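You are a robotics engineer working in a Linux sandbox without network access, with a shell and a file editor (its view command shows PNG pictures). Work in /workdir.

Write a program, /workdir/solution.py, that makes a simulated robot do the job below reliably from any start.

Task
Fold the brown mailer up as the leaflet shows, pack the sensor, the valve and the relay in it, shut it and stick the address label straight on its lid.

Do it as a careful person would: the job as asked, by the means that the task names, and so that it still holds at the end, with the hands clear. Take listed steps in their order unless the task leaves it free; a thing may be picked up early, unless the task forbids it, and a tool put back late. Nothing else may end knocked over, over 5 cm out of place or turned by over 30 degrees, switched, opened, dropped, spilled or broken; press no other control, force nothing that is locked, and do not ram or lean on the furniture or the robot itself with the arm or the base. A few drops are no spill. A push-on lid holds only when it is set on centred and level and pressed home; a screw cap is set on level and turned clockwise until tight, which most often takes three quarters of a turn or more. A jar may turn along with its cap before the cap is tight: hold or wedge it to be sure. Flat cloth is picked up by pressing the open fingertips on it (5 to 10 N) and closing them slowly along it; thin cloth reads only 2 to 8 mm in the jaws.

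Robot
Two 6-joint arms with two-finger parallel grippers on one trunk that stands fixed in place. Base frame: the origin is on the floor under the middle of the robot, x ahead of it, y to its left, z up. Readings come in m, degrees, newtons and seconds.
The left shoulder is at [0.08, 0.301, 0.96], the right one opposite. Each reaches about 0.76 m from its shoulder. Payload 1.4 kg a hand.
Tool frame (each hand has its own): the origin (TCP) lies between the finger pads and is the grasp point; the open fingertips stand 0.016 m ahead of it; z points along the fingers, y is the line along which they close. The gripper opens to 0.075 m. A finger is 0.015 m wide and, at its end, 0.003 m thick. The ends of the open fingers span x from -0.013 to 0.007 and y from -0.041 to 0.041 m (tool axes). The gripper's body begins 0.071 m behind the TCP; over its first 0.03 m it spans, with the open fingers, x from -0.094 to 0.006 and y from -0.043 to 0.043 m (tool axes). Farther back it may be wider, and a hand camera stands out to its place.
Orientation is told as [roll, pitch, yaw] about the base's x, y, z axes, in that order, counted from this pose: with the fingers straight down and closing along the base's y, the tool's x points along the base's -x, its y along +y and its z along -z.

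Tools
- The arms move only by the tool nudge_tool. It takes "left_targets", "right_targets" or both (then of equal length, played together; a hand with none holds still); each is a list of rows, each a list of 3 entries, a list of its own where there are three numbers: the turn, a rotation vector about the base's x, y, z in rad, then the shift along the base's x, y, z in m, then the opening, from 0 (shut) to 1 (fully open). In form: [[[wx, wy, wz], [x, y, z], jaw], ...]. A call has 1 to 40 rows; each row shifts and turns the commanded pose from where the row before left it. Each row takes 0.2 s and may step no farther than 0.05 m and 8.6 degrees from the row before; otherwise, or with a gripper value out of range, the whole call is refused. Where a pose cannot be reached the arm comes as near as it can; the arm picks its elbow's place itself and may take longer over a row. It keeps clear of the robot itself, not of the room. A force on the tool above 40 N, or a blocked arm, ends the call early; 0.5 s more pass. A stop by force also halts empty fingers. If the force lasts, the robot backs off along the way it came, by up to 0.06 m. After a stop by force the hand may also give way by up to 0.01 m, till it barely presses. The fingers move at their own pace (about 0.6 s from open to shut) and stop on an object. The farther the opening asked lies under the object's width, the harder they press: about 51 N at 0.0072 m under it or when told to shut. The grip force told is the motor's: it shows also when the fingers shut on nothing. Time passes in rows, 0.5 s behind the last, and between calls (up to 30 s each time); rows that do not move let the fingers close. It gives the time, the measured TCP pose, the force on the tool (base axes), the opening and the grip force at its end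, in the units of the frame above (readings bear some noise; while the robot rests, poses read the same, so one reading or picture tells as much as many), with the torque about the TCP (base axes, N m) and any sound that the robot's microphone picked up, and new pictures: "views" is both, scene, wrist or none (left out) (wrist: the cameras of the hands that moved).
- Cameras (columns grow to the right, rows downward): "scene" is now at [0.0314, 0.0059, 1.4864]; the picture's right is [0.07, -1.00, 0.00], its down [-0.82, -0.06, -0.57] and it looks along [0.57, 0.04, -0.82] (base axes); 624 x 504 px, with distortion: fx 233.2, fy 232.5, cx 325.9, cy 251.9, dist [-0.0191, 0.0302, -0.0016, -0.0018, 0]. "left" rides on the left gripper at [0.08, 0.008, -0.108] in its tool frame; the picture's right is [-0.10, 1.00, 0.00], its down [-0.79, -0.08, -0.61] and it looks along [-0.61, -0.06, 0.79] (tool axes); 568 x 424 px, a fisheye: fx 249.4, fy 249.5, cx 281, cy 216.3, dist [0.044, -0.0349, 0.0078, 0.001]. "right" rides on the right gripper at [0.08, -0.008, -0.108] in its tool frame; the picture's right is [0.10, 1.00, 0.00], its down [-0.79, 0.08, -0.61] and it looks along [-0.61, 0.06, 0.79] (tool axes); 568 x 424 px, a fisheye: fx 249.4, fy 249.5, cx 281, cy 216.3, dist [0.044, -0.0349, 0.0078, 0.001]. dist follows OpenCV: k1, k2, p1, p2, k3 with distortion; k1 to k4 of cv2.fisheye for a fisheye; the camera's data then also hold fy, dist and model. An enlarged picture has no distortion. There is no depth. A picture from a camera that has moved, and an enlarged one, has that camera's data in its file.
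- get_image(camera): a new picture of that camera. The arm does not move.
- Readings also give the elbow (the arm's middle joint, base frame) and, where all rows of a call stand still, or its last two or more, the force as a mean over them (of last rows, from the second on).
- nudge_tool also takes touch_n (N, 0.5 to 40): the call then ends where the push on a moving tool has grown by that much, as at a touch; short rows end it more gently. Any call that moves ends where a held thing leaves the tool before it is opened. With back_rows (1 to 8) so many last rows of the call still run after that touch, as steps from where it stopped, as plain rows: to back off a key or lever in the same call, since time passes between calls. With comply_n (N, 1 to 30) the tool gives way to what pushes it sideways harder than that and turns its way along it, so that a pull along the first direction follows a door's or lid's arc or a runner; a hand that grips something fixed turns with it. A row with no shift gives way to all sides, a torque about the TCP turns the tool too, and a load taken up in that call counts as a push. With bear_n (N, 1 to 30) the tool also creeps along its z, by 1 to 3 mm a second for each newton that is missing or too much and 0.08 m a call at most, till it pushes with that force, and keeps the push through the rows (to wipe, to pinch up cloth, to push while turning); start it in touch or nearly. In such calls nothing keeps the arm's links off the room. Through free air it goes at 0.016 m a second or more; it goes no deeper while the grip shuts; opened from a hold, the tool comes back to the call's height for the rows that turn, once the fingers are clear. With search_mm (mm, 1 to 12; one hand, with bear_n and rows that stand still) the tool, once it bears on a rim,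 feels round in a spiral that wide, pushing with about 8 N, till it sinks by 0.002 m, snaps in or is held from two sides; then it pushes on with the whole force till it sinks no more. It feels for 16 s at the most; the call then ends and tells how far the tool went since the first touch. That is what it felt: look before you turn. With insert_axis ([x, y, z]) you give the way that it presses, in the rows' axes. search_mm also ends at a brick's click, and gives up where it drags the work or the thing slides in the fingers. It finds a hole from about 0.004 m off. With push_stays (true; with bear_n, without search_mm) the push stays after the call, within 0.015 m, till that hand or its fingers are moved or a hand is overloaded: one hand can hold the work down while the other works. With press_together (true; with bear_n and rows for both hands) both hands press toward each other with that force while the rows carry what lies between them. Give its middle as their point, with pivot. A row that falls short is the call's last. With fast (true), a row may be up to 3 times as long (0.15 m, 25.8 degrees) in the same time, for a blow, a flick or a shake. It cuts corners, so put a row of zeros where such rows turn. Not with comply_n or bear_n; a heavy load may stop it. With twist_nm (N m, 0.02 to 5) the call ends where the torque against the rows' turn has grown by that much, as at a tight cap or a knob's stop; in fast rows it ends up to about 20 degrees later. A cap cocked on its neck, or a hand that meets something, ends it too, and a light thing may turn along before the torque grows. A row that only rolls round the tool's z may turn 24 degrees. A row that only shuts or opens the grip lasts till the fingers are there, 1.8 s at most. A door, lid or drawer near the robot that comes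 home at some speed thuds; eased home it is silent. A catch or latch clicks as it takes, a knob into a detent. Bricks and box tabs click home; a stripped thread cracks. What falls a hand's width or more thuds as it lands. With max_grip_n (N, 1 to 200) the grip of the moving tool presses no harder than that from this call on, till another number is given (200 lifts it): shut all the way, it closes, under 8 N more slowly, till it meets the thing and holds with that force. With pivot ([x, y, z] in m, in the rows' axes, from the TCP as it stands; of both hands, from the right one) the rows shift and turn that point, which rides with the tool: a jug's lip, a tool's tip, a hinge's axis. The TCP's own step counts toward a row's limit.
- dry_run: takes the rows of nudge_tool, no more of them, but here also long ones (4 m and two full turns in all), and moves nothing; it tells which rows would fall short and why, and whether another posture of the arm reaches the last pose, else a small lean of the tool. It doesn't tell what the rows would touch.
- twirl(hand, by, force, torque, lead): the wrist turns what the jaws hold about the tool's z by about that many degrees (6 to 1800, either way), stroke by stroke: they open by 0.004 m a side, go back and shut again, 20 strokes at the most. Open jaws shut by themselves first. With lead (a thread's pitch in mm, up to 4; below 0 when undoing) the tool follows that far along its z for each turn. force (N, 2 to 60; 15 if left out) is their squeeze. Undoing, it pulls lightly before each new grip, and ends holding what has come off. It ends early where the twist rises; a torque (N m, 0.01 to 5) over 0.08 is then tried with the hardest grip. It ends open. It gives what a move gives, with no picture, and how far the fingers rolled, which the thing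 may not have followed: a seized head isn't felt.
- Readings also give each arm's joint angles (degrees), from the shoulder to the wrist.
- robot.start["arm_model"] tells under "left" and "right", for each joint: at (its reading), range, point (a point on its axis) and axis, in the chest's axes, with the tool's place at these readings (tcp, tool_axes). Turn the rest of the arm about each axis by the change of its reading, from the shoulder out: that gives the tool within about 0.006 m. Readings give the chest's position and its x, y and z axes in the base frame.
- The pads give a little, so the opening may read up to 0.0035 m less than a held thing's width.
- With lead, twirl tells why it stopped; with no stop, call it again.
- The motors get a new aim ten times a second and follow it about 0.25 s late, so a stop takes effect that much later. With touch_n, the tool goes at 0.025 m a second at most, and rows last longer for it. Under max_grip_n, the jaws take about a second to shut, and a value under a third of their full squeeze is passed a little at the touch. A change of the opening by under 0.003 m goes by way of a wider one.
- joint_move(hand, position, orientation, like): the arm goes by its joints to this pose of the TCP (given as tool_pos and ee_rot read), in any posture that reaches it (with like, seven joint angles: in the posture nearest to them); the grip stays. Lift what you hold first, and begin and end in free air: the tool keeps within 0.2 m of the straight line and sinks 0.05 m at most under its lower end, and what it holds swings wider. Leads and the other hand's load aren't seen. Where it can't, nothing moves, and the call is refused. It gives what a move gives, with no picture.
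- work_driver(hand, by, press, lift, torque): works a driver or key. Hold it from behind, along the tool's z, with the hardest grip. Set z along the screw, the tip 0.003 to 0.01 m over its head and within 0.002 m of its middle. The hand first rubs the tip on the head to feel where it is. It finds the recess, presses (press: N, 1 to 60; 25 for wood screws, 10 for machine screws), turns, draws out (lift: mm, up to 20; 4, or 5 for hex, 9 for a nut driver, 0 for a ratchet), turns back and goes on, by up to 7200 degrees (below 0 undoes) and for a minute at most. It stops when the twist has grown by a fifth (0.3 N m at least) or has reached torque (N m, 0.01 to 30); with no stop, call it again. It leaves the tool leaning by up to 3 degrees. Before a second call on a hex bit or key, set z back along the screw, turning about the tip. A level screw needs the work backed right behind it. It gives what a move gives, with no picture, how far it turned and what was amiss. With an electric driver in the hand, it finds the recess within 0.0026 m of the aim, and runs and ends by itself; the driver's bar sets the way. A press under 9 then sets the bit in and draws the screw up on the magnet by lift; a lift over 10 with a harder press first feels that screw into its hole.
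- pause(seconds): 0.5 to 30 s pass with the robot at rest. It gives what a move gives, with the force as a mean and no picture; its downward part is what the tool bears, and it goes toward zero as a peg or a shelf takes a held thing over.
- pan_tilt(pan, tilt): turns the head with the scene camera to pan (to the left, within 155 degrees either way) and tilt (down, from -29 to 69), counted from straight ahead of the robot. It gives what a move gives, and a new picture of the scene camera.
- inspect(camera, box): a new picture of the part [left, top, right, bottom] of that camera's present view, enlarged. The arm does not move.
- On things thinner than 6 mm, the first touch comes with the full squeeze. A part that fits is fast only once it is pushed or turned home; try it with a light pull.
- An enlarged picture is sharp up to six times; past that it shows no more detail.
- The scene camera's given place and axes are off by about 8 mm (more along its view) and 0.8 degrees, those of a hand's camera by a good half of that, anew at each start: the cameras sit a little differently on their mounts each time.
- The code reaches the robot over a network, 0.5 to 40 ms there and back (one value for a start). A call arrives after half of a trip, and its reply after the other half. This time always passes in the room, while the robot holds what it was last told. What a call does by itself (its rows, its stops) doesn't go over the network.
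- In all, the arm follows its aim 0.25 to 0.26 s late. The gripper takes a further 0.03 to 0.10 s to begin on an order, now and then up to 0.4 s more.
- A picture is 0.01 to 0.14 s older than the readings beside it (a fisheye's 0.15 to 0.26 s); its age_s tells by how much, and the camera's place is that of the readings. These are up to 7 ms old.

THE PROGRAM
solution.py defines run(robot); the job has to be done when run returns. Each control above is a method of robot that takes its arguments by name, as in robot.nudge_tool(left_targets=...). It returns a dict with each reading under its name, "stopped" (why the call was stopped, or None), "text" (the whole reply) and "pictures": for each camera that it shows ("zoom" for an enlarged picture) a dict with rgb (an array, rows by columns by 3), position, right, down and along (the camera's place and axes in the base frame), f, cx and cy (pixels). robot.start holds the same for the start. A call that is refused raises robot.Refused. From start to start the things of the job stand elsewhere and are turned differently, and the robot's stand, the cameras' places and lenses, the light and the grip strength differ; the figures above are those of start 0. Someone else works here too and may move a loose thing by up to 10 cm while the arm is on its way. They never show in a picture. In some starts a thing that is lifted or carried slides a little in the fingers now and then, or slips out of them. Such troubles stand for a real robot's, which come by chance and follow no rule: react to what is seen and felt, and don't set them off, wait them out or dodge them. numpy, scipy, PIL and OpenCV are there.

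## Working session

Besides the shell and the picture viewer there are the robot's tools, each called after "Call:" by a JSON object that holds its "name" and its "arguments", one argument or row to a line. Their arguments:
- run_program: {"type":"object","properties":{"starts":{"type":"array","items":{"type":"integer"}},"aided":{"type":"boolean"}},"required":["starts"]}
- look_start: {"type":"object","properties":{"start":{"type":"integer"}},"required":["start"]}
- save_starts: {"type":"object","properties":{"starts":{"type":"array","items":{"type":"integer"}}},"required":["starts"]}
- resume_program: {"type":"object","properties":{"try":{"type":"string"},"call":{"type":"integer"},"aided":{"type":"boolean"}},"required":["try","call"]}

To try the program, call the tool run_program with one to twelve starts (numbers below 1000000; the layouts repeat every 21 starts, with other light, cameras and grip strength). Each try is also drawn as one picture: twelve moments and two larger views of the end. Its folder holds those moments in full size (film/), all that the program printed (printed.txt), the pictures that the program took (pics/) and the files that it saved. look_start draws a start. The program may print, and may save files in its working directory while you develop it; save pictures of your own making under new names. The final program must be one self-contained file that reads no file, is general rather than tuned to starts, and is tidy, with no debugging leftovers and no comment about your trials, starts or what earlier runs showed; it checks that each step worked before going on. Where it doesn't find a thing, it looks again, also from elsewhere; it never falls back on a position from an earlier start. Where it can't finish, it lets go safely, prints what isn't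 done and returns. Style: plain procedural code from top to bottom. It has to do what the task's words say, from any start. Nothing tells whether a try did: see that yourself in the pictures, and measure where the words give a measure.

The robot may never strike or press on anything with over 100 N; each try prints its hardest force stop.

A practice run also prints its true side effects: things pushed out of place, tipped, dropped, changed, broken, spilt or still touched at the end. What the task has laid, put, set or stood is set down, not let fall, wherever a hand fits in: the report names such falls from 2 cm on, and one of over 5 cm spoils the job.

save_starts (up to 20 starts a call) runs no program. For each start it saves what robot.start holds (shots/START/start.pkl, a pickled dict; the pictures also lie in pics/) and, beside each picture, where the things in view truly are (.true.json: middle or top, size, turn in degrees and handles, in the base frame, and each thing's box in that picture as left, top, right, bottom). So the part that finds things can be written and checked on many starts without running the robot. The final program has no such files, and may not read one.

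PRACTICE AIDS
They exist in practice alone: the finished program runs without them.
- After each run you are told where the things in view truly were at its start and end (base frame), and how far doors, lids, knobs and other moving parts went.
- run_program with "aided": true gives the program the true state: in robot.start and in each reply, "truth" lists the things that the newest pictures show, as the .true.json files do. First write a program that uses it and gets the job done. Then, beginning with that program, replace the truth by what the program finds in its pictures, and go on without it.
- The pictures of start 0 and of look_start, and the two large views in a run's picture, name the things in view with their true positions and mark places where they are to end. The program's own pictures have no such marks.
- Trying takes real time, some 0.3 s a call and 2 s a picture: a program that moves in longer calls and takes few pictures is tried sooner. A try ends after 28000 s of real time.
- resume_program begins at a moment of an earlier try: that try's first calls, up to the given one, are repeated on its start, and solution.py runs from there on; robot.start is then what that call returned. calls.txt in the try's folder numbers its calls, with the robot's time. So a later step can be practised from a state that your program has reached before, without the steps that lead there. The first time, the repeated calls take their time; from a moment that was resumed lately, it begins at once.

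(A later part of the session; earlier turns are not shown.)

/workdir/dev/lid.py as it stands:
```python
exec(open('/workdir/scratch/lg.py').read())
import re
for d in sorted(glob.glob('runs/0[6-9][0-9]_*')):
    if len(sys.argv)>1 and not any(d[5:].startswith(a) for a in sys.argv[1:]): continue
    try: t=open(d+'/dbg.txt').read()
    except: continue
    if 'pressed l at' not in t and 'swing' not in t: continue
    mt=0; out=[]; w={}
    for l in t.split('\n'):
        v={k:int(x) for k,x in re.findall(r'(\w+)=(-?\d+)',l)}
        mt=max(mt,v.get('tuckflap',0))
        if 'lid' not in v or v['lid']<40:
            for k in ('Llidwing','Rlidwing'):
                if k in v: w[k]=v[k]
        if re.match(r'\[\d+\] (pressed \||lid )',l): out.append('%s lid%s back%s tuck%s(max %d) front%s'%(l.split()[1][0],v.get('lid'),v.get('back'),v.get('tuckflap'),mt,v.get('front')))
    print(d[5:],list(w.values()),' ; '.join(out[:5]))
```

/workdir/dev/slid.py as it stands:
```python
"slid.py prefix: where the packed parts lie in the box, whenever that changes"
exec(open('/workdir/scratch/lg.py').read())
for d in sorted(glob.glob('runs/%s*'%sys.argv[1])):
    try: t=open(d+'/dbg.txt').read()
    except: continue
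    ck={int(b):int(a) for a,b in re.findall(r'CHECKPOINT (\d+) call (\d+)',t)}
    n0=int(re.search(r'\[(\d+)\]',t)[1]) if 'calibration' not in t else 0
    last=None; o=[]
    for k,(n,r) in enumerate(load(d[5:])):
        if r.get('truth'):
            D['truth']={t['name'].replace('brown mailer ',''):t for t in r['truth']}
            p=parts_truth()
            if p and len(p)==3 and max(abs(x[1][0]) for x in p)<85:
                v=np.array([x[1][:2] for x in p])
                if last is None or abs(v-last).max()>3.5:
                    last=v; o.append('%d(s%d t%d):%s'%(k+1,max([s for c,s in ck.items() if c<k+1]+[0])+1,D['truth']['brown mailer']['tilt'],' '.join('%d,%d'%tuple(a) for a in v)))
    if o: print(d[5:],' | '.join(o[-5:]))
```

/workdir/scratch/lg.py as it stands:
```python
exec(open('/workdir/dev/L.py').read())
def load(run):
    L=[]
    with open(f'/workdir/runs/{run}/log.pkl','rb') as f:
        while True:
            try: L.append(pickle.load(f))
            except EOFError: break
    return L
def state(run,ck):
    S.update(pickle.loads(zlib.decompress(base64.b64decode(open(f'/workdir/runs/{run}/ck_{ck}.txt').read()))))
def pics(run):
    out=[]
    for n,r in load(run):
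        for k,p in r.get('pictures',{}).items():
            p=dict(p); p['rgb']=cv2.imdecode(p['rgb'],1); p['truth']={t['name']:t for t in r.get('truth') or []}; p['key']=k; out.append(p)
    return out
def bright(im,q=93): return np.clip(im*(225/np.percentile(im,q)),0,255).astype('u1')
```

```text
truly, at the end (base frame, m): brown mailer middle [0.4, -0.021, 0.741], turned -91.0 degrees; address label middle [0.404, -0.04, 0.808], turned -89.0 degrees; brown mailer right wall top middle [0.399, -0.111, 0.807], turned to 88.8 degrees (shut 90.0, open 0.0); brown mailer right front ear middle [0.365, -0.111, 0.773], turned to 89.5 degrees (shut 90.0, open 0.0); brown mailer right outer wall middle [0.398, -0.114, 0.774], turned to 89.6 degrees (shut 90.0, open 0.0); brown mailer right inner wall middle [0.399, -0.107, 0.775], turned to 90.6 degrees (shut 90.0, open 0.0); brown mailer right lid wing middle [0.406, -0.102, 0.782], turned to 91.2 degrees (shut 90.0, open 0.0); brown mailer right back ear middle [0.434, -0.111, 0.775], turned to 89.5 degrees (shut 90.0, open 0.0); brown mailer left wall top middle [0.401, 0.069, 0.807], turned to 88.0 degrees (shut 90.0, open 0.0); brown mailer left front ear middle [0.368, 0.07, 0.773], turned to 89.5 degrees (shut 90.0, open 0.0); brown mailer left outer wall middle [0.401, 0.073, 0.774], turned to 89.6 degrees (shut 90.0, open 0.0); brown mailer left inner wall middle [0.401, 0.066, 0.775], turned to 91.3 degrees (shut 90.0, open 0.0); brown mailer left lid wing middle [0.408, 0.061, 0.782], turned to 90.0 degrees (shut 90.0, open 0.0); brown mailer left back ear middle [0.436, 0.069, 0.775], turned to 89.5 degrees (shut 90.0, open 0.0); brown mailer tuck flap middle [0.347, -0.02, 0.777], turned to 83.3 degrees (shut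 90.0, open 0.0); brown mailer front wall middle [0.34, -0.02, 0.774], turned to 89.3 degrees (shut 90.0, open 0.0)
truly, parts that move: brown mailer right front ear turns from 90 (shut) to 0 (open) degrees: -0 at the start, -78.9 to 172 on the way, 89.5 at the end; brown mailer front wall turns from 90 (shut) to 0 (open) degrees: 0 at the start, 0 to 161.8 on the way, 89.3 at the end; brown mailer right outer wall turns from 90 (shut) to 0 (open) degrees: -0 at the start, -0 to 90.4 on the way, 89.6 at the end; brown mailer right wall top turns from 90 (shut) to 0 (open) degrees: 0 at the start, 0 to 90.5 on the way, 88.8 at the end; brown mailer left inner wall turns from 90 (shut) to 0 (open) degrees: 0 at the start, 0 to 107.8 on the way, 91.3 at the end; brown mailer left front ear turns from 90 (shut) to 0 (open) degrees: -0 at the start, -78.9 to 172 on the way, 89.5 at the end; brown mailer right inner wall turns from 90 (shut) to 0 (open) degrees: 0 at the start, 0 to 112.1 on the way, 90.6 at the end; brown mailer left wall top turns from 90 (shut) to 0 (open) degrees: 0 at the start, 0 to 98.5 on the way, 88 at the end
448 The label lies 2 mm and 1.4 degrees off its place.

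start 1: the program ran to its end; ended at 787 s after 404 calls; force stops 0; side effects: none; picture: runs/066_start1/film.png
truly, at the start (base frame, m): brown mailer middle [0.411, 0.009, 0.741], turned -79.0 degrees; sensor middle [0.532, 0.277, 0.748], turned 169.0 degrees; brown mailer inside top [0.415, 0.01, 0.743], turned -79.0 degrees; valve middle [0.412, 0.402, 0.749], turned -170.0 degrees; relay middle [0.496, 0.401, 0.75], turned -95.0 degrees; address label middle [0.513, -0.358, 0.815], turned -112.0 degrees; brown mailer left inner wall middle [0.375, 0.203, 0.741], turned to 0.0 degrees (shut 90.0, open 0.0); brown mailer left wall top middle [0.381, 0.168, 0.741], turned to 0.0 degrees (shut 90.0, open 0.0); brown mailer left outer wall middle [0.388, 0.133, 0.741], turned to -0.0 degrees (shut 90.0, open 0.0); brown mailer left front ear middle [0.301, 0.107, 0.741], turned to -0.0 degrees (shut 90.0, open 0.0); brown mailer left back ear middle [0.478, 0.14, 0.741], turned to 0.0 degrees (shut 90.0, open 0.0); label feeder middle [0.548, -0.372, 0.777], turned -112.0 degrees; brown mailer left lid wing middle [0.57, 0.147, 0.741], turned to 0.0 degrees (shut 90.0, open 0.0); brown mailer front wall middle [0.321, -0.008, 0.741], turned to 0.0 degrees (shut 90.0, open 0.0); brown mailer right inner wall middle [0.447, -0.185, 0.741], turned to 0.0 degrees (shut 90.0, open 0.0); brown mailer back wall middle [0.501, 0.026, 0.741], turned to -0.0 degrees (shut 90.0, open 0.0)
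truly, at the end (base frame, m): brown mailer middle [0.392, -0.012, 0.741], turned -93.0 degrees; address label middle [0.396, -0.033, 0.806], turned -92.0 degrees; label feeder middle [0.548, -0.372, 0.777], turned -112.0 degrees; brown mailer right wall top middle [0.388, -0.102, 0.807], turned to 89.2 degrees (shut 90.0, open 0.0); brown mailer right front ear middle [0.353, -0.101, 0.775], turned to 89.5 degrees (shut 90.0, open 0.0); brown mailer right outer wall middle [0.388, -0.106, 0.774], turned to 89.5 degrees (shut 90.0, open 0.0); brown mailer right inner wall middle [0.388, -0.099, 0.775], turned to 90.2 degrees (shut 90.0, open 0.0); brown mailer right lid wing middle [0.397, -0.094, 0.78], turned to 91.0 degrees (shut 90.0, open 0.0); brown mailer right back ear middle [0.424, -0.104, 0.775], turned to 89.5 degrees (shut 90.0, open 0.0); brown mailer left wall top middle [0.396, 0.078, 0.807], turned to 87.9 degrees (shut 90.0, open 0.0); brown mailer left front ear middle [0.361, 0.079, 0.775], turned to 89.5 degrees (shut 90.0, open 0.0); brown mailer left outer wall middle [0.396, 0.081, 0.774], turned to 89.5 degrees (shut 90.0, open 0.0); brown mailer left inner wall middle [0.396, 0.074, 0.775], turned to 91.5 degrees (shut 90.0, open 0.0); brown mailer left lid wing middle [0.404, 0.07, 0.78], turned to 89.2 degrees (shut 90.0, open 0.0); brown mailer left back ear middle [0.432, 0.076, 0.775], turned to 89.5 degrees (shut 90.0, open 0.0); brown mailer front wall middle [0.331, -0.009, 0.774], turned to 85.2 degrees (shut 90.0, open 0.0)
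truly, parts that move: brown mailer left inner wall turns from 90 (shut) to 0 (open) degrees: 0 at the start, 0 to 110.2 on the way, 91.5 at the end; brown mailer left wall top turns from 90 (shut) to 0 (open) degrees: 0 at the start, 0 to 98.7 on the way, 87.9 at the end; brown mailer left outer wall turns from 90 (shut) to 0 (open) degrees: -0 at the start, -0 to 90.4 on the way, 89.5 at the end; brown mailer left front ear turns from 90 (shut) to 0 (open) degrees: -0 at the start, -78.8 to 172 on the way, 89.5 at the end; brown mailer left back ear turns from 90 (shut) to 0 (open) degrees: 0 at the start, 0 to 172 on the way, 89.5 at the end; brown mailer left lid wing turns from 90 (shut) to 0 (open) degrees: 0 at the start, 0 to 172 on the way, 89.2 at the end; brown mailer front wall turns from 90 (shut) to 0 (open) degrees: 0 at the start, 0 to 161.9 on the way, 85.2 at the end; brown mailer right inner wall turns from 90 (shut) to 0 (open) degrees: 0 at the start, 0 to 107.7 on the way, 90.2 at the end
404 The label lies 3 mm and 0.5 degrees off its place.

start 9: the program ran to its end; ended at 894 s after 461 calls; force stops 0; side effects: none; picture: runs/066_start9/film.png
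truly, at the start (base frame, m): brown mailer middle [0.371, -0.023, 0.741], turned -95.0 degrees; sensor middle [0.407, 0.294, 0.748], turned -88.0 degrees; brown mailer inside top [0.375, -0.024, 0.743], turned -95.0 degrees; valve middle [0.479, 0.212, 0.749], turned -100.0 degrees; relay middle [0.33, 0.267, 0.75], turned 9.0 degrees; address label middle [0.569, -0.414, 0.815], turned -105.0 degrees; brown mailer right front ear middle [0.271, -0.131, 0.741], turned to -0.0 degrees (shut 90.0, open 0.0); brown mailer right outer wall middle [0.36, -0.149, 0.741], turned to -0.0 degrees (shut 90.0, open 0.0); brown mailer left inner wall middle [0.389, 0.173, 0.741], turned to 0.0 degrees (shut 90.0, open 0.0); brown mailer right wall top middle [0.357, -0.185, 0.741], turned to 0.0 degrees (shut 90.0, open 0.0); brown mailer front wall middle [0.28, -0.015, 0.741], turned to 0.0 degrees (shut 90.0, open 0.0); brown mailer left wall top middle [0.386, 0.138, 0.741], turned to 0.0 degrees (shut 90.0, open 0.0); brown mailer right inner wall middle [0.353, -0.22, 0.741], turned to 0.0 degrees (shut 90.0, open 0.0); brown mailer right back ear middle [0.451, -0.147, 0.741], turned to 0.0 degrees (shut 90.0, open 0.0); brown mailer left outer wall middle [0.383, 0.102, 0.741], turned to -0.0 degrees (shut 90.0, open 0.0); brown mailer back wall middle [0.463, -0.032, 0.741], turned to -0.0 degrees (shut 90.0, open 0.0)
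truly, at the end (base frame, m): brown mailer middle [0.388, -0.012, 0.741], turned -91.0 degrees; address label middle [0.392, -0.038, 0.806], turned -89.0 degrees; brown mailer right wall top middle [0.387, -0.103, 0.807], turned to 89.0 degrees (shut 90.0, open 0.0); brown mailer right front ear middle [0.353, -0.102, 0.774], turned to 89.5 degrees (shut 90.0, open 0.0); brown mailer right outer wall middle [0.387, -0.106, 0.774], turned to 89.5 degrees (shut 90.0, open 0.0); brown mailer right inner wall middle [0.387, -0.099, 0.775], turned to 90.4 degrees (shut 90.0, open 0.0); brown mailer right lid wing middle [0.395, -0.094, 0.78], turned to 91.9 degrees (shut 90.0, open 0.0); brown mailer left wall top middle [0.389, 0.078, 0.807], turned to 89.5 degrees (shut 90.0, open 0.0); brown mailer right back ear middle [0.422, -0.103, 0.775], turned to 89.5 degrees (shut 90.0, open 0.0); brown mailer left front ear middle [0.355, 0.078, 0.774], turned to 89.5 degrees (shut 90.0, open 0.0); brown mailer left outer wall middle [0.389, 0.081, 0.774], turned to 89.5 degrees (shut 90.0, open 0.0); label feeder middle [0.605, -0.423, 0.777], turned -105.0 degrees; brown mailer left inner wall middle [0.389, 0.074, 0.775], turned to 89.8 degrees (shut 90.0, open 0.0); brown mailer left lid wing middle [0.397, 0.069, 0.78], turned to 90.1 degrees (shut 90.0, open 0.0); brown mailer left back ear middle [0.425, 0.077, 0.775], turned to 89.5 degrees (shut 90.0, open 0.0); brown mailer front wall middle [0.328, -0.012, 0.774], turned to 88.0 degrees (shut 90.0, open 0.0)
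truly, parts that move: brown mailer right front ear turns from 90 (shut) to 0 (open) degrees: -0 at the start, -75.7 to 172 on the way, 89.5 at the end; brown mailer right outer wall turns from 90 (shut) to 0 (open) degrees: -0 at the start, -0 to 90.4 on the way, 89.5 at the end; brown mailer left inner wall turns from 90 (shut) to 0 (open) degrees: 0 at the start, 0 to 110.4 on the way, 89.8 at the end; brown mailer right wall top turns from 90 (shut) to 0 (open) degrees: 0 at the start, 0 to 89.9 on the way, 89 at the end; brown mailer front wall turns from 90 (shut) to 0 (open) degrees: 0 at the start, 0 to 161.1 on the way, 88 at the end; brown mailer left wall top turns from 90 (shut) to 0 (open) degrees: 0 at the start, 0 to 98.4 on the way, 89.5 at the end; brown mailer right inner wall turns from 90 (shut) to 0 (open) degrees: 0 at the start, 0 to 108.9 on the way, 90.4 at the end; brown mailer right back ear turns from 90 (shut) to 0 (open) degrees: 0 at the start, 0 to 172 on the way, 89.5 at the end
461 The label lies 7 mm and 1.4 degrees off its place.

start 11: the program ran to its end; ended at 869 s after 454 calls; force stops 2, the hardest at 40 N; side effects: none; picture: runs/066_start11/film.png
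truly, at the start (base frame, m): brown mailer middle [0.368, -0.007, 0.741], turned -88.0 degrees; sensor middle [0.412, 0.376, 0.748], turned -161.0 degrees; brown mailer inside top [0.372, -0.007, 0.743], turned -88.0 degrees; valve middle [0.42, 0.253, 0.749], turned 160.0 degrees; relay middle [0.67, 0.129, 0.75], turned -123.0 degrees; address label middle [0.506, -0.389, 0.815], turned -113.0 degrees; brown mailer left inner wall middle [0.36, 0.19, 0.741], turned to 0.0 degrees (shut 90.0, open 0.0); brown mailer left wall top middle [0.361, 0.154, 0.741], turned to 0.0 degrees (shut 90.0, open 0.0); brown mailer left outer wall middle [0.363, 0.118, 0.741], turned to -0.0 degrees (shut 90.0, open 0.0); brown mailer left front ear middle [0.273, 0.105, 0.741], turned to -0.0 degrees (shut 90.0, open 0.0); brown mailer left back ear middle [0.454, 0.113, 0.741], turned to 0.0 degrees (shut 90.0, open 0.0); brown mailer right front ear middle [0.283, -0.127, 0.741], turned to -0.0 degrees (shut 90.0, open 0.0); brown mailer front wall middle [0.277, -0.011, 0.741], turned to 0.0 degrees (shut 90.0, open 0.0); brown mailer right outer wall middle [0.374, -0.133, 0.741], turned to -0.0 degrees (shut 90.0, open 0.0); brown mailer right wall top middle [0.375, -0.169, 0.741], turned to 0.0 degrees (shut 90.0, open 0.0); brown mailer left lid wing middle [0.546, 0.106, 0.741], turned to 0.0 degrees (shut 90.0, open 0.0)
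truly, at the end (base frame, m): brown mailer middle [0.401, -0.014, 0.741], turned -89.0 degrees; address label middle [0.407, -0.044, 0.806], turned -86.0 degrees; label feeder middle [0.54, -0.405, 0.777], turned -113.0 degrees; brown mailer right wall top middle [0.403, -0.104, 0.807], turned to 87.9 degrees (shut 90.0, open 0.0); brown mailer right front ear middle [0.367, -0.105, 0.775], turned to 89.5 degrees (shut 90.0, open 0.0); brown mailer right outer wall middle [0.403, -0.107, 0.774], turned to 89.5 degrees (shut 90.0, open 0.0); brown mailer right inner wall middle [0.403, -0.1, 0.775], turned to 91.5 degrees (shut 90.0, open 0.0); brown mailer right lid wing middle [0.41, -0.095, 0.78], turned to 91.2 degrees (shut 90.0, open 0.0); brown mailer left wall top middle [0.399, 0.077, 0.807], turned to 88.4 degrees (shut 90.0, open 0.0); brown mailer right back ear middle [0.438, -0.103, 0.775], turned to 89.5 degrees (shut 90.0, open 0.0); brown mailer left front ear middle [0.363, 0.076, 0.775], turned to 89.5 degrees (shut 90.0, open 0.0); brown mailer left outer wall middle [0.399, 0.08, 0.774], turned to 89.5 degrees (shut 90.0, open 0.0); brown mailer left inner wall middle [0.399, 0.073, 0.775], turned to 91.0 degrees (shut 90.0, open 0.0); brown mailer left lid wing middle [0.406, 0.069, 0.78], turned to 89.3 degrees (shut 90.0, open 0.0); brown mailer left back ear middle [0.434, 0.077, 0.775], turned to 89.5 degrees (shut 90.0, open 0.0); brown mailer front wall middle [0.338, -0.015, 0.774], turned to 84.3 degrees (shut 90.0, open 0.0)
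truly, parts that move: brown mailer left inner wall turns from 90 (shut) to 0 (open) degrees: 0 at the start, 0 to 103.6 on the way, 91 at the end; brown mailer left wall top turns from 90 (shut) to 0 (open) degrees: 0 at the start, 0 to 99.1 on the way, 88.4 at the end; brown mailer left outer wall turns from 90 (shut) to 0 (open) degrees: -0 at the start, -0 to 90.4 on the way, 89.5 at the end; brown mailer left front ear turns from 90 (shut) to 0 (open) degrees: -0 at the start, -78.6 to 172 on the way, 89.5 at the end; brown mailer left back ear turns from 90 (shut) to 0 (open) degrees: 0 at the start, 0 to 172 on the way, 89.5 at the end; brown mailer right front ear turns from 90 (shut) to 0 (open) degrees: -0 at the start, -78.6 to 172 on the way, 89.5 at the end; brown mailer front wall turns from 90 (shut) to 0 (open) degrees: 0 at the start, 0 to 161.6 on the way, 84.3 at the end; brown mailer right outer wall turns from 90 (shut) to 0 (open) degrees: -0 at the start, -0 to 90.4 on the way, 89.5 at the end
454 The label lies 12 mm and 2.8 degrees off its place.

start 0: the program ran to its end; ended at 864 s after 469 calls; force stops 1, the hardest at 40 N; side effects: none; picture: runs/066_start0/film.png
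truly, at the start (base frame, m): brown mailer middle [0.409, 0.076, 0.741], turned -54.0 degrees; sensor middle [0.376, 0.499, 0.748], turned 24.0 degrees; brown mailer inside top [0.413, 0.078, 0.743], turned -54.0 degrees; valve middle [0.571, 0.357, 0.749], turned 37.0 degrees; relay middle [0.295, 0.419, 0.75], turned 100.0 degrees; address label middle [0.511, -0.193, 0.815], turned -111.0 degrees; brown mailer left inner wall middle [0.293, 0.235, 0.741], turned to 0.0 degrees (shut 90.0, open 0.0); brown mailer left wall top middle [0.314, 0.207, 0.741], turned to 0.0 degrees (shut 90.0, open 0.0); brown mailer left back ear middle [0.413, 0.223, 0.741], turned to 0.0 degrees (shut 90.0, open 0.0); brown mailer left outer wall middle [0.335, 0.178, 0.741], turned to -0.0 degrees (shut 90.0, open 0.0); brown mailer left lid wing middle [0.493, 0.269, 0.741], turned to 0.0 degrees (shut 90.0, open 0.0); brown mailer left front ear middle [0.268, 0.116, 0.741], turned to -0.0 degrees (shut 90.0, open 0.0); label feeder middle [0.546, -0.206, 0.777], turned -111.0 degrees; brown mailer back wall middle [0.483, 0.13, 0.741], turned to -0.0 degrees (shut 90.0, open 0.0); brown mailer lid middle [0.556, 0.183, 0.741], turned to -0.0 degrees (shut 90.0, open 0.0); brown mailer front wall middle [0.336, 0.022, 0.741], turned to 0.0 degrees (shut 90.0, open 0.0)
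truly, at the end (base frame, m): brown mailer middle [0.395, -0.001, 0.741], turned -88.0 degrees; sensor middle [0.392, 0.002, 0.751], turned 1.0 degrees; brown mailer inside top [0.399, -0.001, 0.743], turned -88.0 degrees; valve middle [0.387, 0.054, 0.752], turned 2.0 degrees; address label middle [0.511, -0.193, 0.815], turned -111.0 degrees; brown mailer left wall top middle [0.392, 0.089, 0.807], turned to 86.9 degrees (shut 90.0, open 0.0); brown mailer left lid wing middle [0.397, 0.081, 0.823], turned to 89.0 degrees (shut 90.0, open 0.0); brown mailer left outer wall middle [0.392, 0.092, 0.774], turned to 89.6 degrees (shut 90.0, open 0.0); brown mailer left inner wall middle [0.392, 0.085, 0.775], turned to 92.5 degrees (shut 90.0, open 0.0); brown mailer right wall top middle [0.397, -0.092, 0.807], turned to 87.9 degrees (shut 90.0, open 0.0); brown mailer left back ear middle [0.428, 0.09, 0.775], turned to 89.5 degrees (shut 90.0, open 0.0); brown mailer right lid wing middle [0.402, -0.083, 0.823], turned to 91.6 degrees (shut 90.0, open 0.0); brown mailer right outer wall middle [0.397, -0.095, 0.774], turned to 89.6 degrees (shut 90.0, open 0.0); brown mailer right inner wall middle [0.397, -0.088, 0.775], turned to 91.4 degrees (shut 90.0, open 0.0); label feeder middle [0.546, -0.206, 0.777], turned -111.0 degrees; brown mailer tuck flap middle [0.341, -0.003, 0.874], turned to 43.7 degrees (shut 90.0, open 0.0)
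truly, parts that move: brown mailer left inner wall turns from 90 (shut) to 0 (open) degrees: 0 at the start, 0 to 114.4 on the way, 92.5 at the end; brown mailer left wall top turns from 90 (shut) to 0 (open) degrees: 0 at the start, 0 to 90.3 on the way, 86.9 at the end; brown mailer left back ear turns from 90 (shut) to 0 (open) degrees: 0 at the start, 0 to 172 on the way, 89.5 at the end; brown mailer left outer wall turns from 90 (shut) to 0 (open) degrees: -0 at the start, -0.1 to 90.4 on the way, 89.6 at the end; brown mailer left lid wing turns from 90 (shut) to 0 (open) degrees: 0 at the start, 0 to 172 on the way, 89 at the end; brown mailer left front ear turns from 90 (shut) to 0 (open) degrees: -0 at the start, -78.9 to 172 on the way, 89.5 at the end; brown mailer back wall turns from 90 (shut) to 0 (open) degrees: -0 at the start, -0 to 91.2 on the way, 84.3 at the end; brown mailer lid turns from 90 (shut) to 0 (open) degrees: -0 at the start, -24.4 to 92.5 on the way, 57.7 at the end
389 Trouble: the lid does not stay shut
428 Trouble: the lid does not stay shut
467 Trouble: the lid does not stay shut
FAILED in shutting the lid call 467

start 5: the program ran to its end; ended at 62 s after 43 calls; force stops 0; side effects: none; picture: runs/066_start5/film.png
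truly, at the start (base frame, m): brown mailer middle [0.375, -0.156, 0.741], turned -58.0 degrees; sensor middle [0.358, 0.171, 0.748], turned 119.0 degrees; brown mailer inside top [0.378, -0.154, 0.743], turned -58.0 degrees; valve middle [0.507, 0.277, 0.749], turned -22.0 degrees; relay middle [0.504, 0.167, 0.75], turned 134.0 degrees; address label middle [0.546, -0.409, 0.815], turned -54.0 degrees; brown mailer front wall middle [0.297, -0.204, 0.741], turned to 0.0 degrees (shut 90.0, open 0.0); brown mailer right front ear middle [0.36, -0.302, 0.741], turned to -0.0 degrees (shut 90.0, open 0.0); brown mailer right outer wall middle [0.441, -0.263, 0.741], turned to -0.0 degrees (shut 90.0, open 0.0); brown mailer left front ear middle [0.237, -0.105, 0.741], turned to -0.0 degrees (shut 90.0, open 0.0); brown mailer back wall middle [0.452, -0.107, 0.741], turned to -0.0 degrees (shut 90.0, open 0.0); brown mailer left outer wall middle [0.308, -0.049, 0.741], turned to -0.0 degrees (shut 90.0, open 0.0); brown mailer right wall top middle [0.46, -0.293, 0.741], turned to 0.0 degrees (shut 90.0, open 0.0); brown mailer right back ear middle [0.513, -0.207, 0.741], turned to 0.0 degrees (shut 90.0, open 0.0); brown mailer left wall top middle [0.289, -0.019, 0.741], turned to 0.0 degrees (shut 90.0, open 0.0); brown mailer right inner wall middle [0.479, -0.323, 0.741], turned to 0.0 degrees (shut 90.0, open 0.0)
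truly, at the end (base frame, m): brown mailer middle [0.375, -0.156, 0.741], turned -58.0 degrees; sensor middle [0.358, 0.171, 0.748], turned 119.0 degrees; brown mailer inside top [0.378, -0.154, 0.743], turned -58.0 degrees; valve middle [0.507, 0.277, 0.749], turned -22.0 degrees; relay middle [0.504, 0.167, 0.75], turned 134.0 degrees; address label middle [0.546, -0.409, 0.815], turned -54.0 degrees; brown mailer right front ear middle [0.36, -0.302, 0.741], turned to -0.0 degrees (shut 90.0, open 0.0); brown mailer front wall middle [0.297, -0.204, 0.741], turned to 0.0 degrees (shut 90.0, open 0.0); brown mailer right wall top middle [0.46, -0.293, 0.741], turned to 0.0 degrees (shut 90.0, open 0.0); brown mailer right outer wall middle [0.441, -0.263, 0.741], turned to -0.0 degrees (shut 90.0, open 0.0); brown mailer right inner wall middle [0.479, -0.323, 0.741], turned to 0.0 degrees (shut 90.0, open 0.0); label feeder middle [0.576, -0.387, 0.777], turned -54.0 degrees; brown mailer left front ear middle [0.237, -0.105, 0.741], turned to -0.0 degrees (shut 90.0, open 0.0); brown mailer right back ear middle [0.513, -0.207, 0.741], turned to 0.0 degrees (shut 90.0, open 0.0); brown mailer back wall middle [0.452, -0.107, 0.741], turned to -0.0 degrees (shut 90.0, open 0.0); brown mailer left outer wall middle [0.308, -0.049, 0.741], turned to -0.0 degrees (shut 90.0, open 0.0)
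truly, parts that move: brown mailer front wall turns from 90 (shut) to 0 (open) degrees: 0 at the start, 0 to 0 on the way, 0 at the end; brown mailer right front ear turns from 90 (shut) to 0 (open) degrees: -0 at the start, -0 to -0 on the way, -0 at the end; brown mailer right outer wall turns from 90 (shut) to 0 (open) degrees: -0 at the start, -0 to -0 on the way, -0 at the end; brown mailer left front ear turns from 90 (shut) to 0 (open) degrees: -0 at the start, -0 to -0 on the way, -0 at the end; brown mailer back wall turns from 90 (shut) to 0 (open) degrees: -0 at the start, -0 to -0 on the way, -0 at the end; brown mailer left outer wall turns from 90 (shut) to 0 (open) degrees: -0 at the start, -0 to -0 on the way, -0 at the end; brown mailer right wall top turns from 90 (shut) to 0 (open) degrees: 0 at the start, 0 to 0 on the way, 0 at the end; brown mailer right back ear turns from 90 (shut) to 0 (open) degrees: 0 at the start, 0 to 0 on the way, 0 at the end
33 Trouble: there is no room for the valve
37 Trouble: there is no room for the valve
41 Trouble: there is no room for the valve
FAILED in placing the blank call 41

start 7: the program ran to its end; ended at 835 s after 427 calls; force stops 0; side effects: none; picture: runs/066_start7/film.png
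truly, at the start (base frame, m): brown mailer middle [0.338, -0.001, 0.741], turned -98.0 degrees; sensor middle [0.521, 0.182, 0.748], turned -88.0 degrees; brown mailer inside top [0.342, -0.001, 0.743], turned -98.0 degrees; valve middle [0.513, 0.368, 0.749], turned 58.0 degrees; relay middle [0.464, 0.457, 0.75], turned -83.0 degrees; address label middle [0.506, -0.354, 0.815], turned -60.0 degrees; brown mailer front wall middle [0.248, 0.012, 0.741], turned to 0.0 degrees (shut 90.0, open 0.0); brown mailer right front ear middle [0.233, -0.103, 0.741], turned to -0.0 degrees (shut 90.0, open 0.0); brown mailer right outer wall middle [0.321, -0.126, 0.741], turned to -0.0 degrees (shut 90.0, open 0.0); brown mailer left inner wall middle [0.366, 0.194, 0.741], turned to 0.0 degrees (shut 90.0, open 0.0); brown mailer right wall top middle [0.315, -0.161, 0.741], turned to 0.0 degrees (shut 90.0, open 0.0); brown mailer left wall top middle [0.361, 0.159, 0.741], turned to 0.0 degrees (shut 90.0, open 0.0); brown mailer left front ear middle [0.265, 0.127, 0.741], turned to -0.0 degrees (shut 90.0, open 0.0); brown mailer back wall middle [0.429, -0.014, 0.741], turned to -0.0 degrees (shut 90.0, open 0.0); brown mailer right inner wall middle [0.31, -0.196, 0.741], turned to 0.0 degrees (shut 90.0, open 0.0); brown mailer left outer wall middle [0.356, 0.124, 0.741], turned to -0.0 degrees (shut 90.0, open 0.0)
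truly, at the end (base frame, m): brown mailer middle [0.397, -0.011, 0.741], turned -90.0 degrees; address label middle [0.401, -0.03, 0.806], turned -90.0 degrees; label feeder middle [0.539, -0.335, 0.777], turned -60.0 degrees; brown mailer right wall top middle [0.397, -0.102, 0.807], turned to 88.1 degrees (shut 90.0, open 0.0); brown mailer right front ear middle [0.362, -0.101, 0.774], turned to 89.5 degrees (shut 90.0, open 0.0); brown mailer right outer wall middle [0.397, -0.105, 0.774], turned to 89.5 degrees (shut 90.0, open 0.0); brown mailer right inner wall middle [0.397, -0.098, 0.775], turned to 91.3 degrees (shut 90.0, open 0.0); brown mailer right lid wing middle [0.405, -0.093, 0.78], turned to 90.9 degrees (shut 90.0, open 0.0); brown mailer left wall top middle [0.396, 0.079, 0.807], turned to 89.4 degrees (shut 90.0, open 0.0); brown mailer left front ear middle [0.362, 0.079, 0.774], turned to 89.5 degrees (shut 90.0, open 0.0); brown mailer right back ear middle [0.433, -0.101, 0.775], turned to 89.5 degrees (shut 90.0, open 0.0); brown mailer left outer wall middle [0.396, 0.082, 0.774], turned to 89.5 degrees (shut 90.0, open 0.0); brown mailer left inner wall middle [0.397, 0.075, 0.775], turned to 90.0 degrees (shut 90.0, open 0.0); brown mailer left lid wing middle [0.405, 0.071, 0.78], turned to 89.2 degrees (shut 90.0, open 0.0); brown mailer left back ear middle [0.432, 0.079, 0.775], turned to 89.5 degrees (shut 90.0, open 0.0); brown mailer front wall middle [0.336, -0.011, 0.774], turned to 86.6 degrees (shut 90.0, open 0.0)
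truly, parts that move: brown mailer front wall turns from 90 (shut) to 0 (open) degrees: 0 at the start, 0 to 160.8 on the way, 86.6 at the end; brown mailer right front ear turns from 90 (shut) to 0 (open) degrees: -0 at the start, -75.4 to 172 on the way, 89.5 at the end; brown mailer right outer wall turns from 90 (shut) to 0 (open) degrees: -0 at the start, -0 to 90.4 on the way, 89.5 at the end; brown mailer left inner wall turns from 90 (shut) to 0 (open) degrees: 0 at the start, 0 to 110 on the way, 90 at the end; brown mailer right wall top turns from 90 (shut) to 0 (open) degrees: 0 at the start, 0 to 90.7 on the way, 88.1 at the end; brown mailer left wall top turns from 90 (shut) to 0 (open) degrees: 0 at the start, 0 to 98.8 on the way, 89.4 at the end; brown mailer left front ear turns from 90 (shut) to 0 (open) degrees: -0 at the start, -75.4 to 172 on the way, 89.5 at the end; brown mailer back wall turns from 90 (shut) to 0 (open) degrees: -0 at the start, -1.8 to 91.2 on the way, 84.4 at the end
427 The label lies 2 mm and 0.3 degrees off its place.
```

```bash
cd /workdir; python3 dev/lid.py 066; python3 dev/slid.py 066; for s in 0 2 4; do echo "== $s"; grep -n "Trouble" runs/066_start$s/dbg.txt; done; head -30 runs/066_start5/dbg.txt | cut -c1-200
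```

```text
066_start0 [92, 89] p lid92 backNone tuck28(max 114) front91 ; l lid56 back84 tuck44(max 114) front91 ; l lid56 back84 tuck44(max 114) front91 ; p lid92 backNone tuck30(max 114) front91 ; l lid57 back84 tuck44(max 114) front91
066_start1 [89, 91] p lid98 backNone tuck81(max 115) front85 ; l lid98 back84 tuck81(max 115) front85 ; l lid98 back84 tuck81(max 115) front85
066_start11 [89, 91] p lid98 backNone tuck81(max 117) front84 ; l lid98 back84 tuck81(max 117) front84 ; l lid97 back85 tuck82(max 117) front84
066_start13 [89, 92] p lid98 backNone tuck81(max 115) front84 ; l lid98 back84 tuck81(max 115) front84 ; l lid98 back84 tuck81(max 115) front84
066_start15 [90, 92] p lid98 backNone tuck81(max 127) front89 ; l lid95 back85 tuck84(max 127) front89 ; l lid97 back84 tuck82(max 127) front89
066_start17 [89, 91] p lid98 backNone tuck81(max 114) front84 ; l lid98 back84 tuck81(max 114) front84 ; l lid98 back84 tuck80(max 114) front84
066_start19 [90, 91] p lid97 backNone tuck82(max 131) front89 ; l lid90 back85 tuck88(max 131) front89 ; l lid96 back84 tuck83(max 131) front89
066_start2 [92, 91] p lid98 back84 tuck81(max 118) front90 ; l lid98 back84 tuck81(max 118) front90 ; l lid98 back84 tuck81(max 118) front90 ; l lid98 back84 tuck81(max 118) front90 ; l lid98 back84 tuck81(max 118) front90
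066_start4 [89, 91] p lid89 backNone tuck88(max 113) front85 ; l lid89 back85 tuck88(max 113) front85 ; l lid89 back85 tuck88(max 113) front85 ; p lid97 backNone tuck82(max 113) front85 ; l lid97 back85 tuck82(max 113) front85
066_start7 [89, 91] p lid98 back84 tuck81(max 120) front87 ; l lid98 back84 tuck81(max 120) front87 ; l lid98 back84 tuck81(max 120) front87
066_start9 [90, 92] p lid98 backNone tuck81(max 118) front88 ; l lid98 back84 tuck81(max 118) front88 ; l lid98 back84 tuck81(max 118) front88
066_start0 290(s14 t0):-57,1 50,3 0,-5 | 291(s14 t0):-57,1 50,3 -6,-3 | 293(s14 t0):-57,1 50,3 -3,1 | 308(s16 t0):-55,-5 50,-3 -3,-1
066_start1 258(s14 t0):-54,4 52,1 -3,-15 | 259(s14 t0):-54,4 52,1 -6,-11 | 262(s14 t0):-54,4 52,1 -2,-6 | 275(s16 t0):-54,0 51,-6 -4,-11
066_start11 304(s14 t0):-53,5 54,9 2,-13 | 305(s14 t0):-53,5 54,9 -3,-8 | 307(s14 t0):-53,5 54,9 1,-5 | 322(s16 t0):-53,0 53,5 2,-9
066_start13 325(s14 t0):-49,3 55,8 0,3 | 327(s14 t0):-49,3 55,8 5,11 | 328(s14 t0):-49,3 55,8 1,11 | 342(s16 t0):-50,-2 52,0 -1,5
066_start15 322(s14 t0):-50,5 53,6 1,-14 | 323(s14 t0):-50,5 53,6 -3,-10 | 324(s14 t0):-50,5 53,6 1,-3 | 338(s16 t0):-49,0 53,4 3,-4
066_start17 312(s14 t0):-54,4 50,4 -2,1 | 313(s14 t0):-54,4 50,4 -7,4 | 314(s14 t0):-54,4 50,4 -3,9 | 327(s16 t0):-55,0 49,-1 -4,5
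066_start19 302(s14 t0):-51,10 52,12 1,-11 | 303(s14 t0):-51,10 52,12 -3,-9 | 305(s14 t0):-51,10 52,12 0,-3 | 318(s16 t0):-52,5 51,7 0,-7
066_start2 313(s14 t0):-51,7 54,15 1,-3 | 314(s14 t0):-51,7 54,15 -2,1 | 315(s14 t0):-51,7 54,15 2,7 | 316(s14 t0):-51,7 54,15 4,11 | 337(s17 t1):-50,6 54,11 4,7
066_start4 374(s14 t0):-53,1 49,10 -7,3 | 375(s14 t0):-53,1 49,10 -5,7 | 376(s14 t0):-53,1 49,10 -1,11 | 391(s16 t0):-55,-1 48,5 -2,9 | 463(s20 t0):-54,1 43,5 -1,9
066_start7 281(s14 t0):-54,2 53,7 1,-1 | 282(s14 t0):-54,2 53,7 -2,4 | 284(s14 t0):-54,2 53,7 2,10 | 297(s16 t0):-54,-1 53,2 -1,8
066_start9 318(s14 t0):-51,4 51,6 3,-14 | 319(s14 t0):-51,4 51,6 -2,-10 | 321(s14 t0):-51,4 51,6 1,-6 | 335(s16 t0):-50,0 51,3 3,-10
== 0
221:Trouble: the lid does not stay shut
252:Trouble: the lid does not stay shut
283:Trouble: the lid does not stay shut
== 2
265:Trouble: the lid has opened
== 4
286:Trouble: the lid does not stay shut
  margin 7 left -12 0 [ 39.  77.  14. 100.  77. -42.]
[29] calibration [-0.5 -0.8  1.6 -1.  -1.6 -0.8] [-1.4 -0.   0.1  1.1 -1.6  4.2] [array([ 1.9,  4.3, -6.1]), array([-0.1,  0.9,  3.1])] 0.51 8 |  box[2. 1. 1.] y0 t0
[32] look  [-0.2 -0.1 -0. ] {} 0.98 |  box[2. 1. 1.] y0 t0
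[33] part valve 0.29 379 168 300 |  box[2. 1. 1.] y0 t0
[33] part valve 0.72 509 277 336 |  box[2. 1. 1.] y0 t0
[33] part valve 0.23 505 187 243 |  box[2. 1. 1.] y0 t0
[33] part relay 0.72 505 166 132 |  box[2. 1. 1.] y0 t0
[33] part sensor 0.72 362 166 297 |  box[2. 1. 1.] y0 t0
CHECKPOINT 01 call 33 t 50.6
   done: finding the things
[33] route [[ 403.1 -136.6  -58.3]
 [ 430.   120.   -58.3]
 [ 430.   -20.   -90. ]] |  box[2. 1. 1.] y0 t0
[33] Traceback (most recent call last):
  File "solution.py", line 2236, in attempt
    step(*arguments)
    ~~~~^^^^^^^^^^^^
  File "solution.py", line 1637, in place_blank
    clear_away(spots(swept_by(route), 55) | spots(hands, 50))
    ~~~~~~~~~~^^^^^^^^^^^^^^^^^^^^^^^^^^^^^^^^^^^^^^^^^^^^^^^
  File "solution.py", line 1507, in clear_away
    put_aside(name, cv2.dilate(taken.astype(np.uint8), np.ones((7, 7))) > 0)
    ~~~~~~~~~^^^^^^^^^^^^^^^^^^^^^^^^^^^^^^^^^^^^^^^^^^^^^^^^^^^^^^^^^^^^^^^
  File "solution.py", line 1494, in put_aside
    goal = free_place(name, taken)
  File "solution.py", line 1487, in free_place
    raise Failed('there is no room for the %s' % name)
<run_path>.Failed: there is no room for the valve
 |  box[2. 1. 1.] y0 t0
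Trouble: there is no room for the valve
```

```bash
cd /workdir; awk '/CHECKPOINT 19/{f=1} f' runs/066_start0/dbg.txt | cut -c1-260 | head -60
```

```text
CHECKPOINT 19 call 360 t 705.4
   done: the tuck flap
[370] steer [-2.3 -4.5 -8.7] [-0.1  3.3  0.9] | Rwalltop=88 Rlidwing=92 tuckflap=56 lid=40 Rfrontear=90 Router=90 Rinner=92 Rbackear=90 Llidwing=88 front=91 box[ 7. -0.  1.] y0 t0
[371] steer [-2.1 -5.7 -8.3] [1.3 7.6 3.4] | Rlidwing=92 Rwalltop=88 tuckflap=61 lid=45 Rfrontear=90 Router=90 Rinner=92 Rbackear=90 Llidwing=88 front=91 box[ 7. -0.  1.] y0 t0
[372] steer [-2.6 -5.4 -8. ] [ 2.6 12.3  6.4] | Rlidwing=92 Rwalltop=88 tuckflap=73 lid=50 Rfrontear=90 Router=90 Rinner=92 Rbackear=90 Llidwing=88 front=91 box[ 7. -0.  1.] y0 t0
[373] steer [-3.  -7.5 -9.1] [ 4.2 16.7  9.6] | Rlidwing=92 Rwalltop=88 tuckflap=85 lid=56 Rfrontear=90 Router=90 Rinner=92 Rbackear=90 front=91 Llidwing=88 box[ 7. -0.  1.] y0 t0
[374] steer [-2.2 -9.4 -9.5] [ 5.9 22.1 13.9] | Rlidwing=92 Rwalltop=88 tuckflap=98 lid=62 Rfrontear=90 Router=90 Rinner=92 Rbackear=90 front=91 Llidwing=88 box[ 7. -0.  1.] y0 t0
[375] steer [ -2.3  -8.7 -11.3] [ 5.9 22.1 13.9] | Rwalltop=88 tuckflap=89 Rlidwing=92 lid=71 Rfrontear=90 Router=90 Rinner=92 Rbackear=90 front=91 Llidwing=89 box[8. 2. 1.] y-1 t0
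[376]  l at [ 26.8 -32.2  85.5] miss [  1.8 -10.3  -3.5] rot [-7.7  0.6 -2.9] F [-10.   -9.7  15. ] gap 41.4 grip 2
[377] swing | tuckflap=69 Rwalltop=88 Rlidwing=92 Rfrontear=90 Router=90 Rinner=92 lid=84 front=91 Rbackear=90 Llidwing=89 box[8. 3. 1.] y-1 t0
[378]  l at [ 26.4 -10.   81.9] miss [ 1.4  1.7 -2.1] rot [0.5 0.1 0.1] F [-0.4 -1.5  5.1] gap 65.6 grip 0
[379] let go | Rwalltop=88 tuckflap=48 Rfrontear=90 Rlidwing=92 Router=90 Rinner=92 lid=90 front=91 Rbackear=90 Lwalltop=87 box[8. 3. 1.] y-1 t0
[380] pressed l at [31.8 -5.4 73.9] miss [6.8 8.3 5.4] rot [ 1.8 -1.3 -0.2] F [-1.2 -0.3 13.3] gap 65.5 grip 0
[381] pressed | Rwalltop=88 tuckflap=28 Rfrontear=90 Rlidwing=92 lid=92 Router=90 Rinner=92 front=91 Rbackear=90 Lwalltop=87 box[8. 3. 1.] y-1 t0
[385] lid 46.0 | Llidwing=89 Lwalltop=87 tuckflap=44 Louter=90 Linner=92 Lfrontear=90 Lbackear=90 lid=56 front=91 back=84 box[8. 3. 1.] y-1 t0
[387] look left [ 0.2  2.9 -1. ] [-4.6 -0.1 -7.3 -1.1  1.4  0.1] 0.82 | Llidwing=89 Lwalltop=87 tuckflap=44 Louter=90 Linner=92 Lfrontear=90 Lbackear=90 lid=56 front=91 back=84 box[8. 3. 1.] y-1 t0
[389] look  [ 0.5 -0.5 -0.1] {} 0.57 | Lwalltop=87 Llidwing=89 Lfrontear=90 Louter=90 Linner=92 Lbackear=90 Rwalltop=88 Rlidwing=92 Rfrontear=90 Router=90 box[8. 0. 1.] y0 t0
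[389] Traceback (most recent call last):
  File "solution.py", line 2236, in attempt
    step(*arguments)
    ~~~~^^^^^^^^^^^^
  File "solution.py", line 2166, in shut_lid
    require(lid_angle() > SHUT, 'the lid does not stay shut')
    ~~~~~~~^^^^^^^^^^^^^^^^^^^^^^^^^^^^^^^^^^^^^^^^^^^^^^^^^^
  File "solution.py", line 420, in require
    raise Failed(trouble)
<run_path>.Failed: the lid does not stay shut
 | Lwalltop=87 Llidwing=89 Lfrontear=90 Louter=90 Linner=92 Lbackear=90 Rwalltop=88 Rlidwing=92 Rfrontear=90 Router=90 box[7. 1. 1.] y0 t0
Trouble: the lid does not stay shut
[392] look  [-0.   0.1 -0.1] {'lid': 49} 0.58 | Lwalltop=87 Llidwing=89 Lfrontear=90 Louter=90 Linner=92 Lbackear=90 Rwalltop=88 Rlidwing=92 Rfrontear=90 Router=90 box[7. 1. 1.] y0 t0
[395] lid 49.0 | Llidwing=89 Lwalltop=87 Louter=90 Linner=92 Lbackear=90 tuckflap=44 Lfrontear=90 lid=56 front=91 back=84 box[7. 0. 1.] y0 t0
[397] look left [ 2.4  3.8 -0.7] [-0.2  0.1 -1.2  0.1  0.3 -0.1] 0.8 | Llidwing=89 Lwalltop=87 Louter=90 Linner=92 Lbackear=90 tuckflap=44 Lfrontear=90 lid=56 front=91 back=84 box[7. 0. 1.] y0 t0
[399] look  [-2.3 -3.7  0.6] {} 0.85 | Lwalltop=87 Llidwing=89 Lfrontear=90 Louter=90 Linner=92 Lbackear=90 Rwalltop=88 Rlidwing=92 Rfrontear=90 Router=90 box[ 5. -3.  1.] y1 t0
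[409] steer [-1.  -3.8 -3.5] [1.5 2.8 3.1] | tuckflap=44 Rwalltop=88 Rlidwing=92 Rfrontear=90 Router=90 Rinner=92 lid=68 Rbackear=90 front=91 Llidwing=89 box[7. 0. 1.] y0 t0
[410] steer [-4.2 -3.1 -8.9] [2.1 5.1 5.2] | Rwalltop=88 tuckflap=44 Rlidwing=92 Rfrontear=90 lid=72 Router=90 Rinner=92 Rbackear=90 front=91 Llidwing=89 box[7. 0. 1.] y0 t0
[411] steer [-4.5 -1.1 -9.4] [4.6 8.4 9.4] | Rwalltop=88 tuckflap=57 Rlidwing=92 lid=74 Rfrontear=90 Router=90 Rinner=92 Rbackear=90 front=91 Llidwing=89 box[7. 0. 1.] y0 t0
[412] steer [ -5.2  -3.3 -13.6] [ 7.3 11.4 13.2] | Rwalltop=88 tuckflap=69 Rlidwing=92 lid=78 Rfrontear=90 Router=90 Rinner=92 front=91 Rbackear=90 Llidwing=89 box[7. 0. 1.] y0 t0
[413] steer [ -4.8 -10.  -16.5] [10.4 16.1 19.2] | Rwalltop=88 tuckflap=75 Rlidwing=92 lid=82 Rfrontear=90 Router=90 Rinner=92 front=91 Rbackear=90 Llidwing=89 box[7. 0. 1.] y0 t0
[414] steer [ -4.5 -13.1 -17.9] [10.4 16.1 19.2] | Rwalltop=88 tuckflap=73 Rlidwing=92 Rfrontear=90 lid=83 Router=90 Rinner=92 front=91 Rbackear=90 Llidwing=89 box[7. 0. 1.] y-1 t0
[415]  l at [ 25.9 -35.   84.3] miss [  0.9 -13.1  -4.7] rot [-8.3  1.7 -1.3] F [-9.4 -8.7 13. ] gap 41.6 grip 2
[416] swing | Rwalltop=88 tuckflap=66 Rlidwing=92 Rfrontear=90 Router=90 Rinner=92 lid=86 front=91 Rbackear=90 Llidwing=89 box[7. 0. 1.] y-1 t0
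[417]  l at [ 26.5 -13.3  81.1] miss [ 1.5 -1.7 -2.9] rot [-0.1  0.4  0.3] F [-0.6 -2.6  3.8] gap 65.9 grip 0
[418] let go | Rwalltop=88 tuckflap=48 Rlidwing=92 Rfrontear=90 Router=90 Rinner=92 lid=90 front=91 Rbackear=90 Lwalltop=87 box[7. 0. 1.] y-1 t0
[419] pressed l at [31.6 -7.3 73.2] miss [6.6 6.4 4.8] rot [ 1.3 -1.3  0.1] F [ 0.   0.2 11.3] gap 65.8 grip 0
[420] pressed | Rwalltop=88 tuckflap=30 Rfrontear=90 Rlidwing=92 Router=90 lid=92 Rinner=92 front=91 Rbackear=90 Lwalltop=87 box[7. 0. 1.] y-1 t0
[424] lid 49.0 | Llidwing=89 Lwalltop=87 Louter=90 Linner=92 tuckflap=44 Lfrontear=90 Lbackear=90 lid=57 front=91 back=84 box[7. 0. 1.] y-1 t0
[426] look left [ 1.6  5.9 -0.8] [-0.4  0.1 -1.1 -0.1  0.3 -0.2] 0.82 | Llidwing=89 Lwalltop=87 Louter=90 Linner=92 tuckflap=44 Lfrontear=90 Lbackear=90 lid=57 front=91 back=84 box[7. 0. 1.] y-1 t0
[428] look  [-1.4 -5.9  0.4] {} 0.84 | Lwalltop=87 Llidwing=89 Lfrontear=90 Louter=90 Linner=92 Lbackear=90 Rwalltop=88 Rlidwing=92 Rfrontear=90 Router=90 box[ 6. -5.  1.] y0 t0
[428] Traceback (most recent call last):
  File "solution.py", line 2236, in attempt
    step(*arguments)
    ~~~~^^^^^^^^^^^^
  File "solution.py", line 2166, in shut_lid
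    require(lid_angle() > SHUT, 'the lid does not stay shut')
    ~~~~~~~^^^^^^^^^^^^^^^^^^^^^^^^^^^^^^^^^^^^^^^^^^^^^^^^^^
  File "solution.py", line 420, in require
    raise Failed(trouble)
<run_path>.Failed: the lid does not stay shut
 | Lwalltop=87 Llidwing=89 Lfrontear=90 Louter=90 Linner=92 Lbackear=90 Rwalltop=88 Rlidwing=92 Rfrontear=90 Router=90 box[7. 0. 1.] y-0 t0
Trouble: the lid does not stay shut
```

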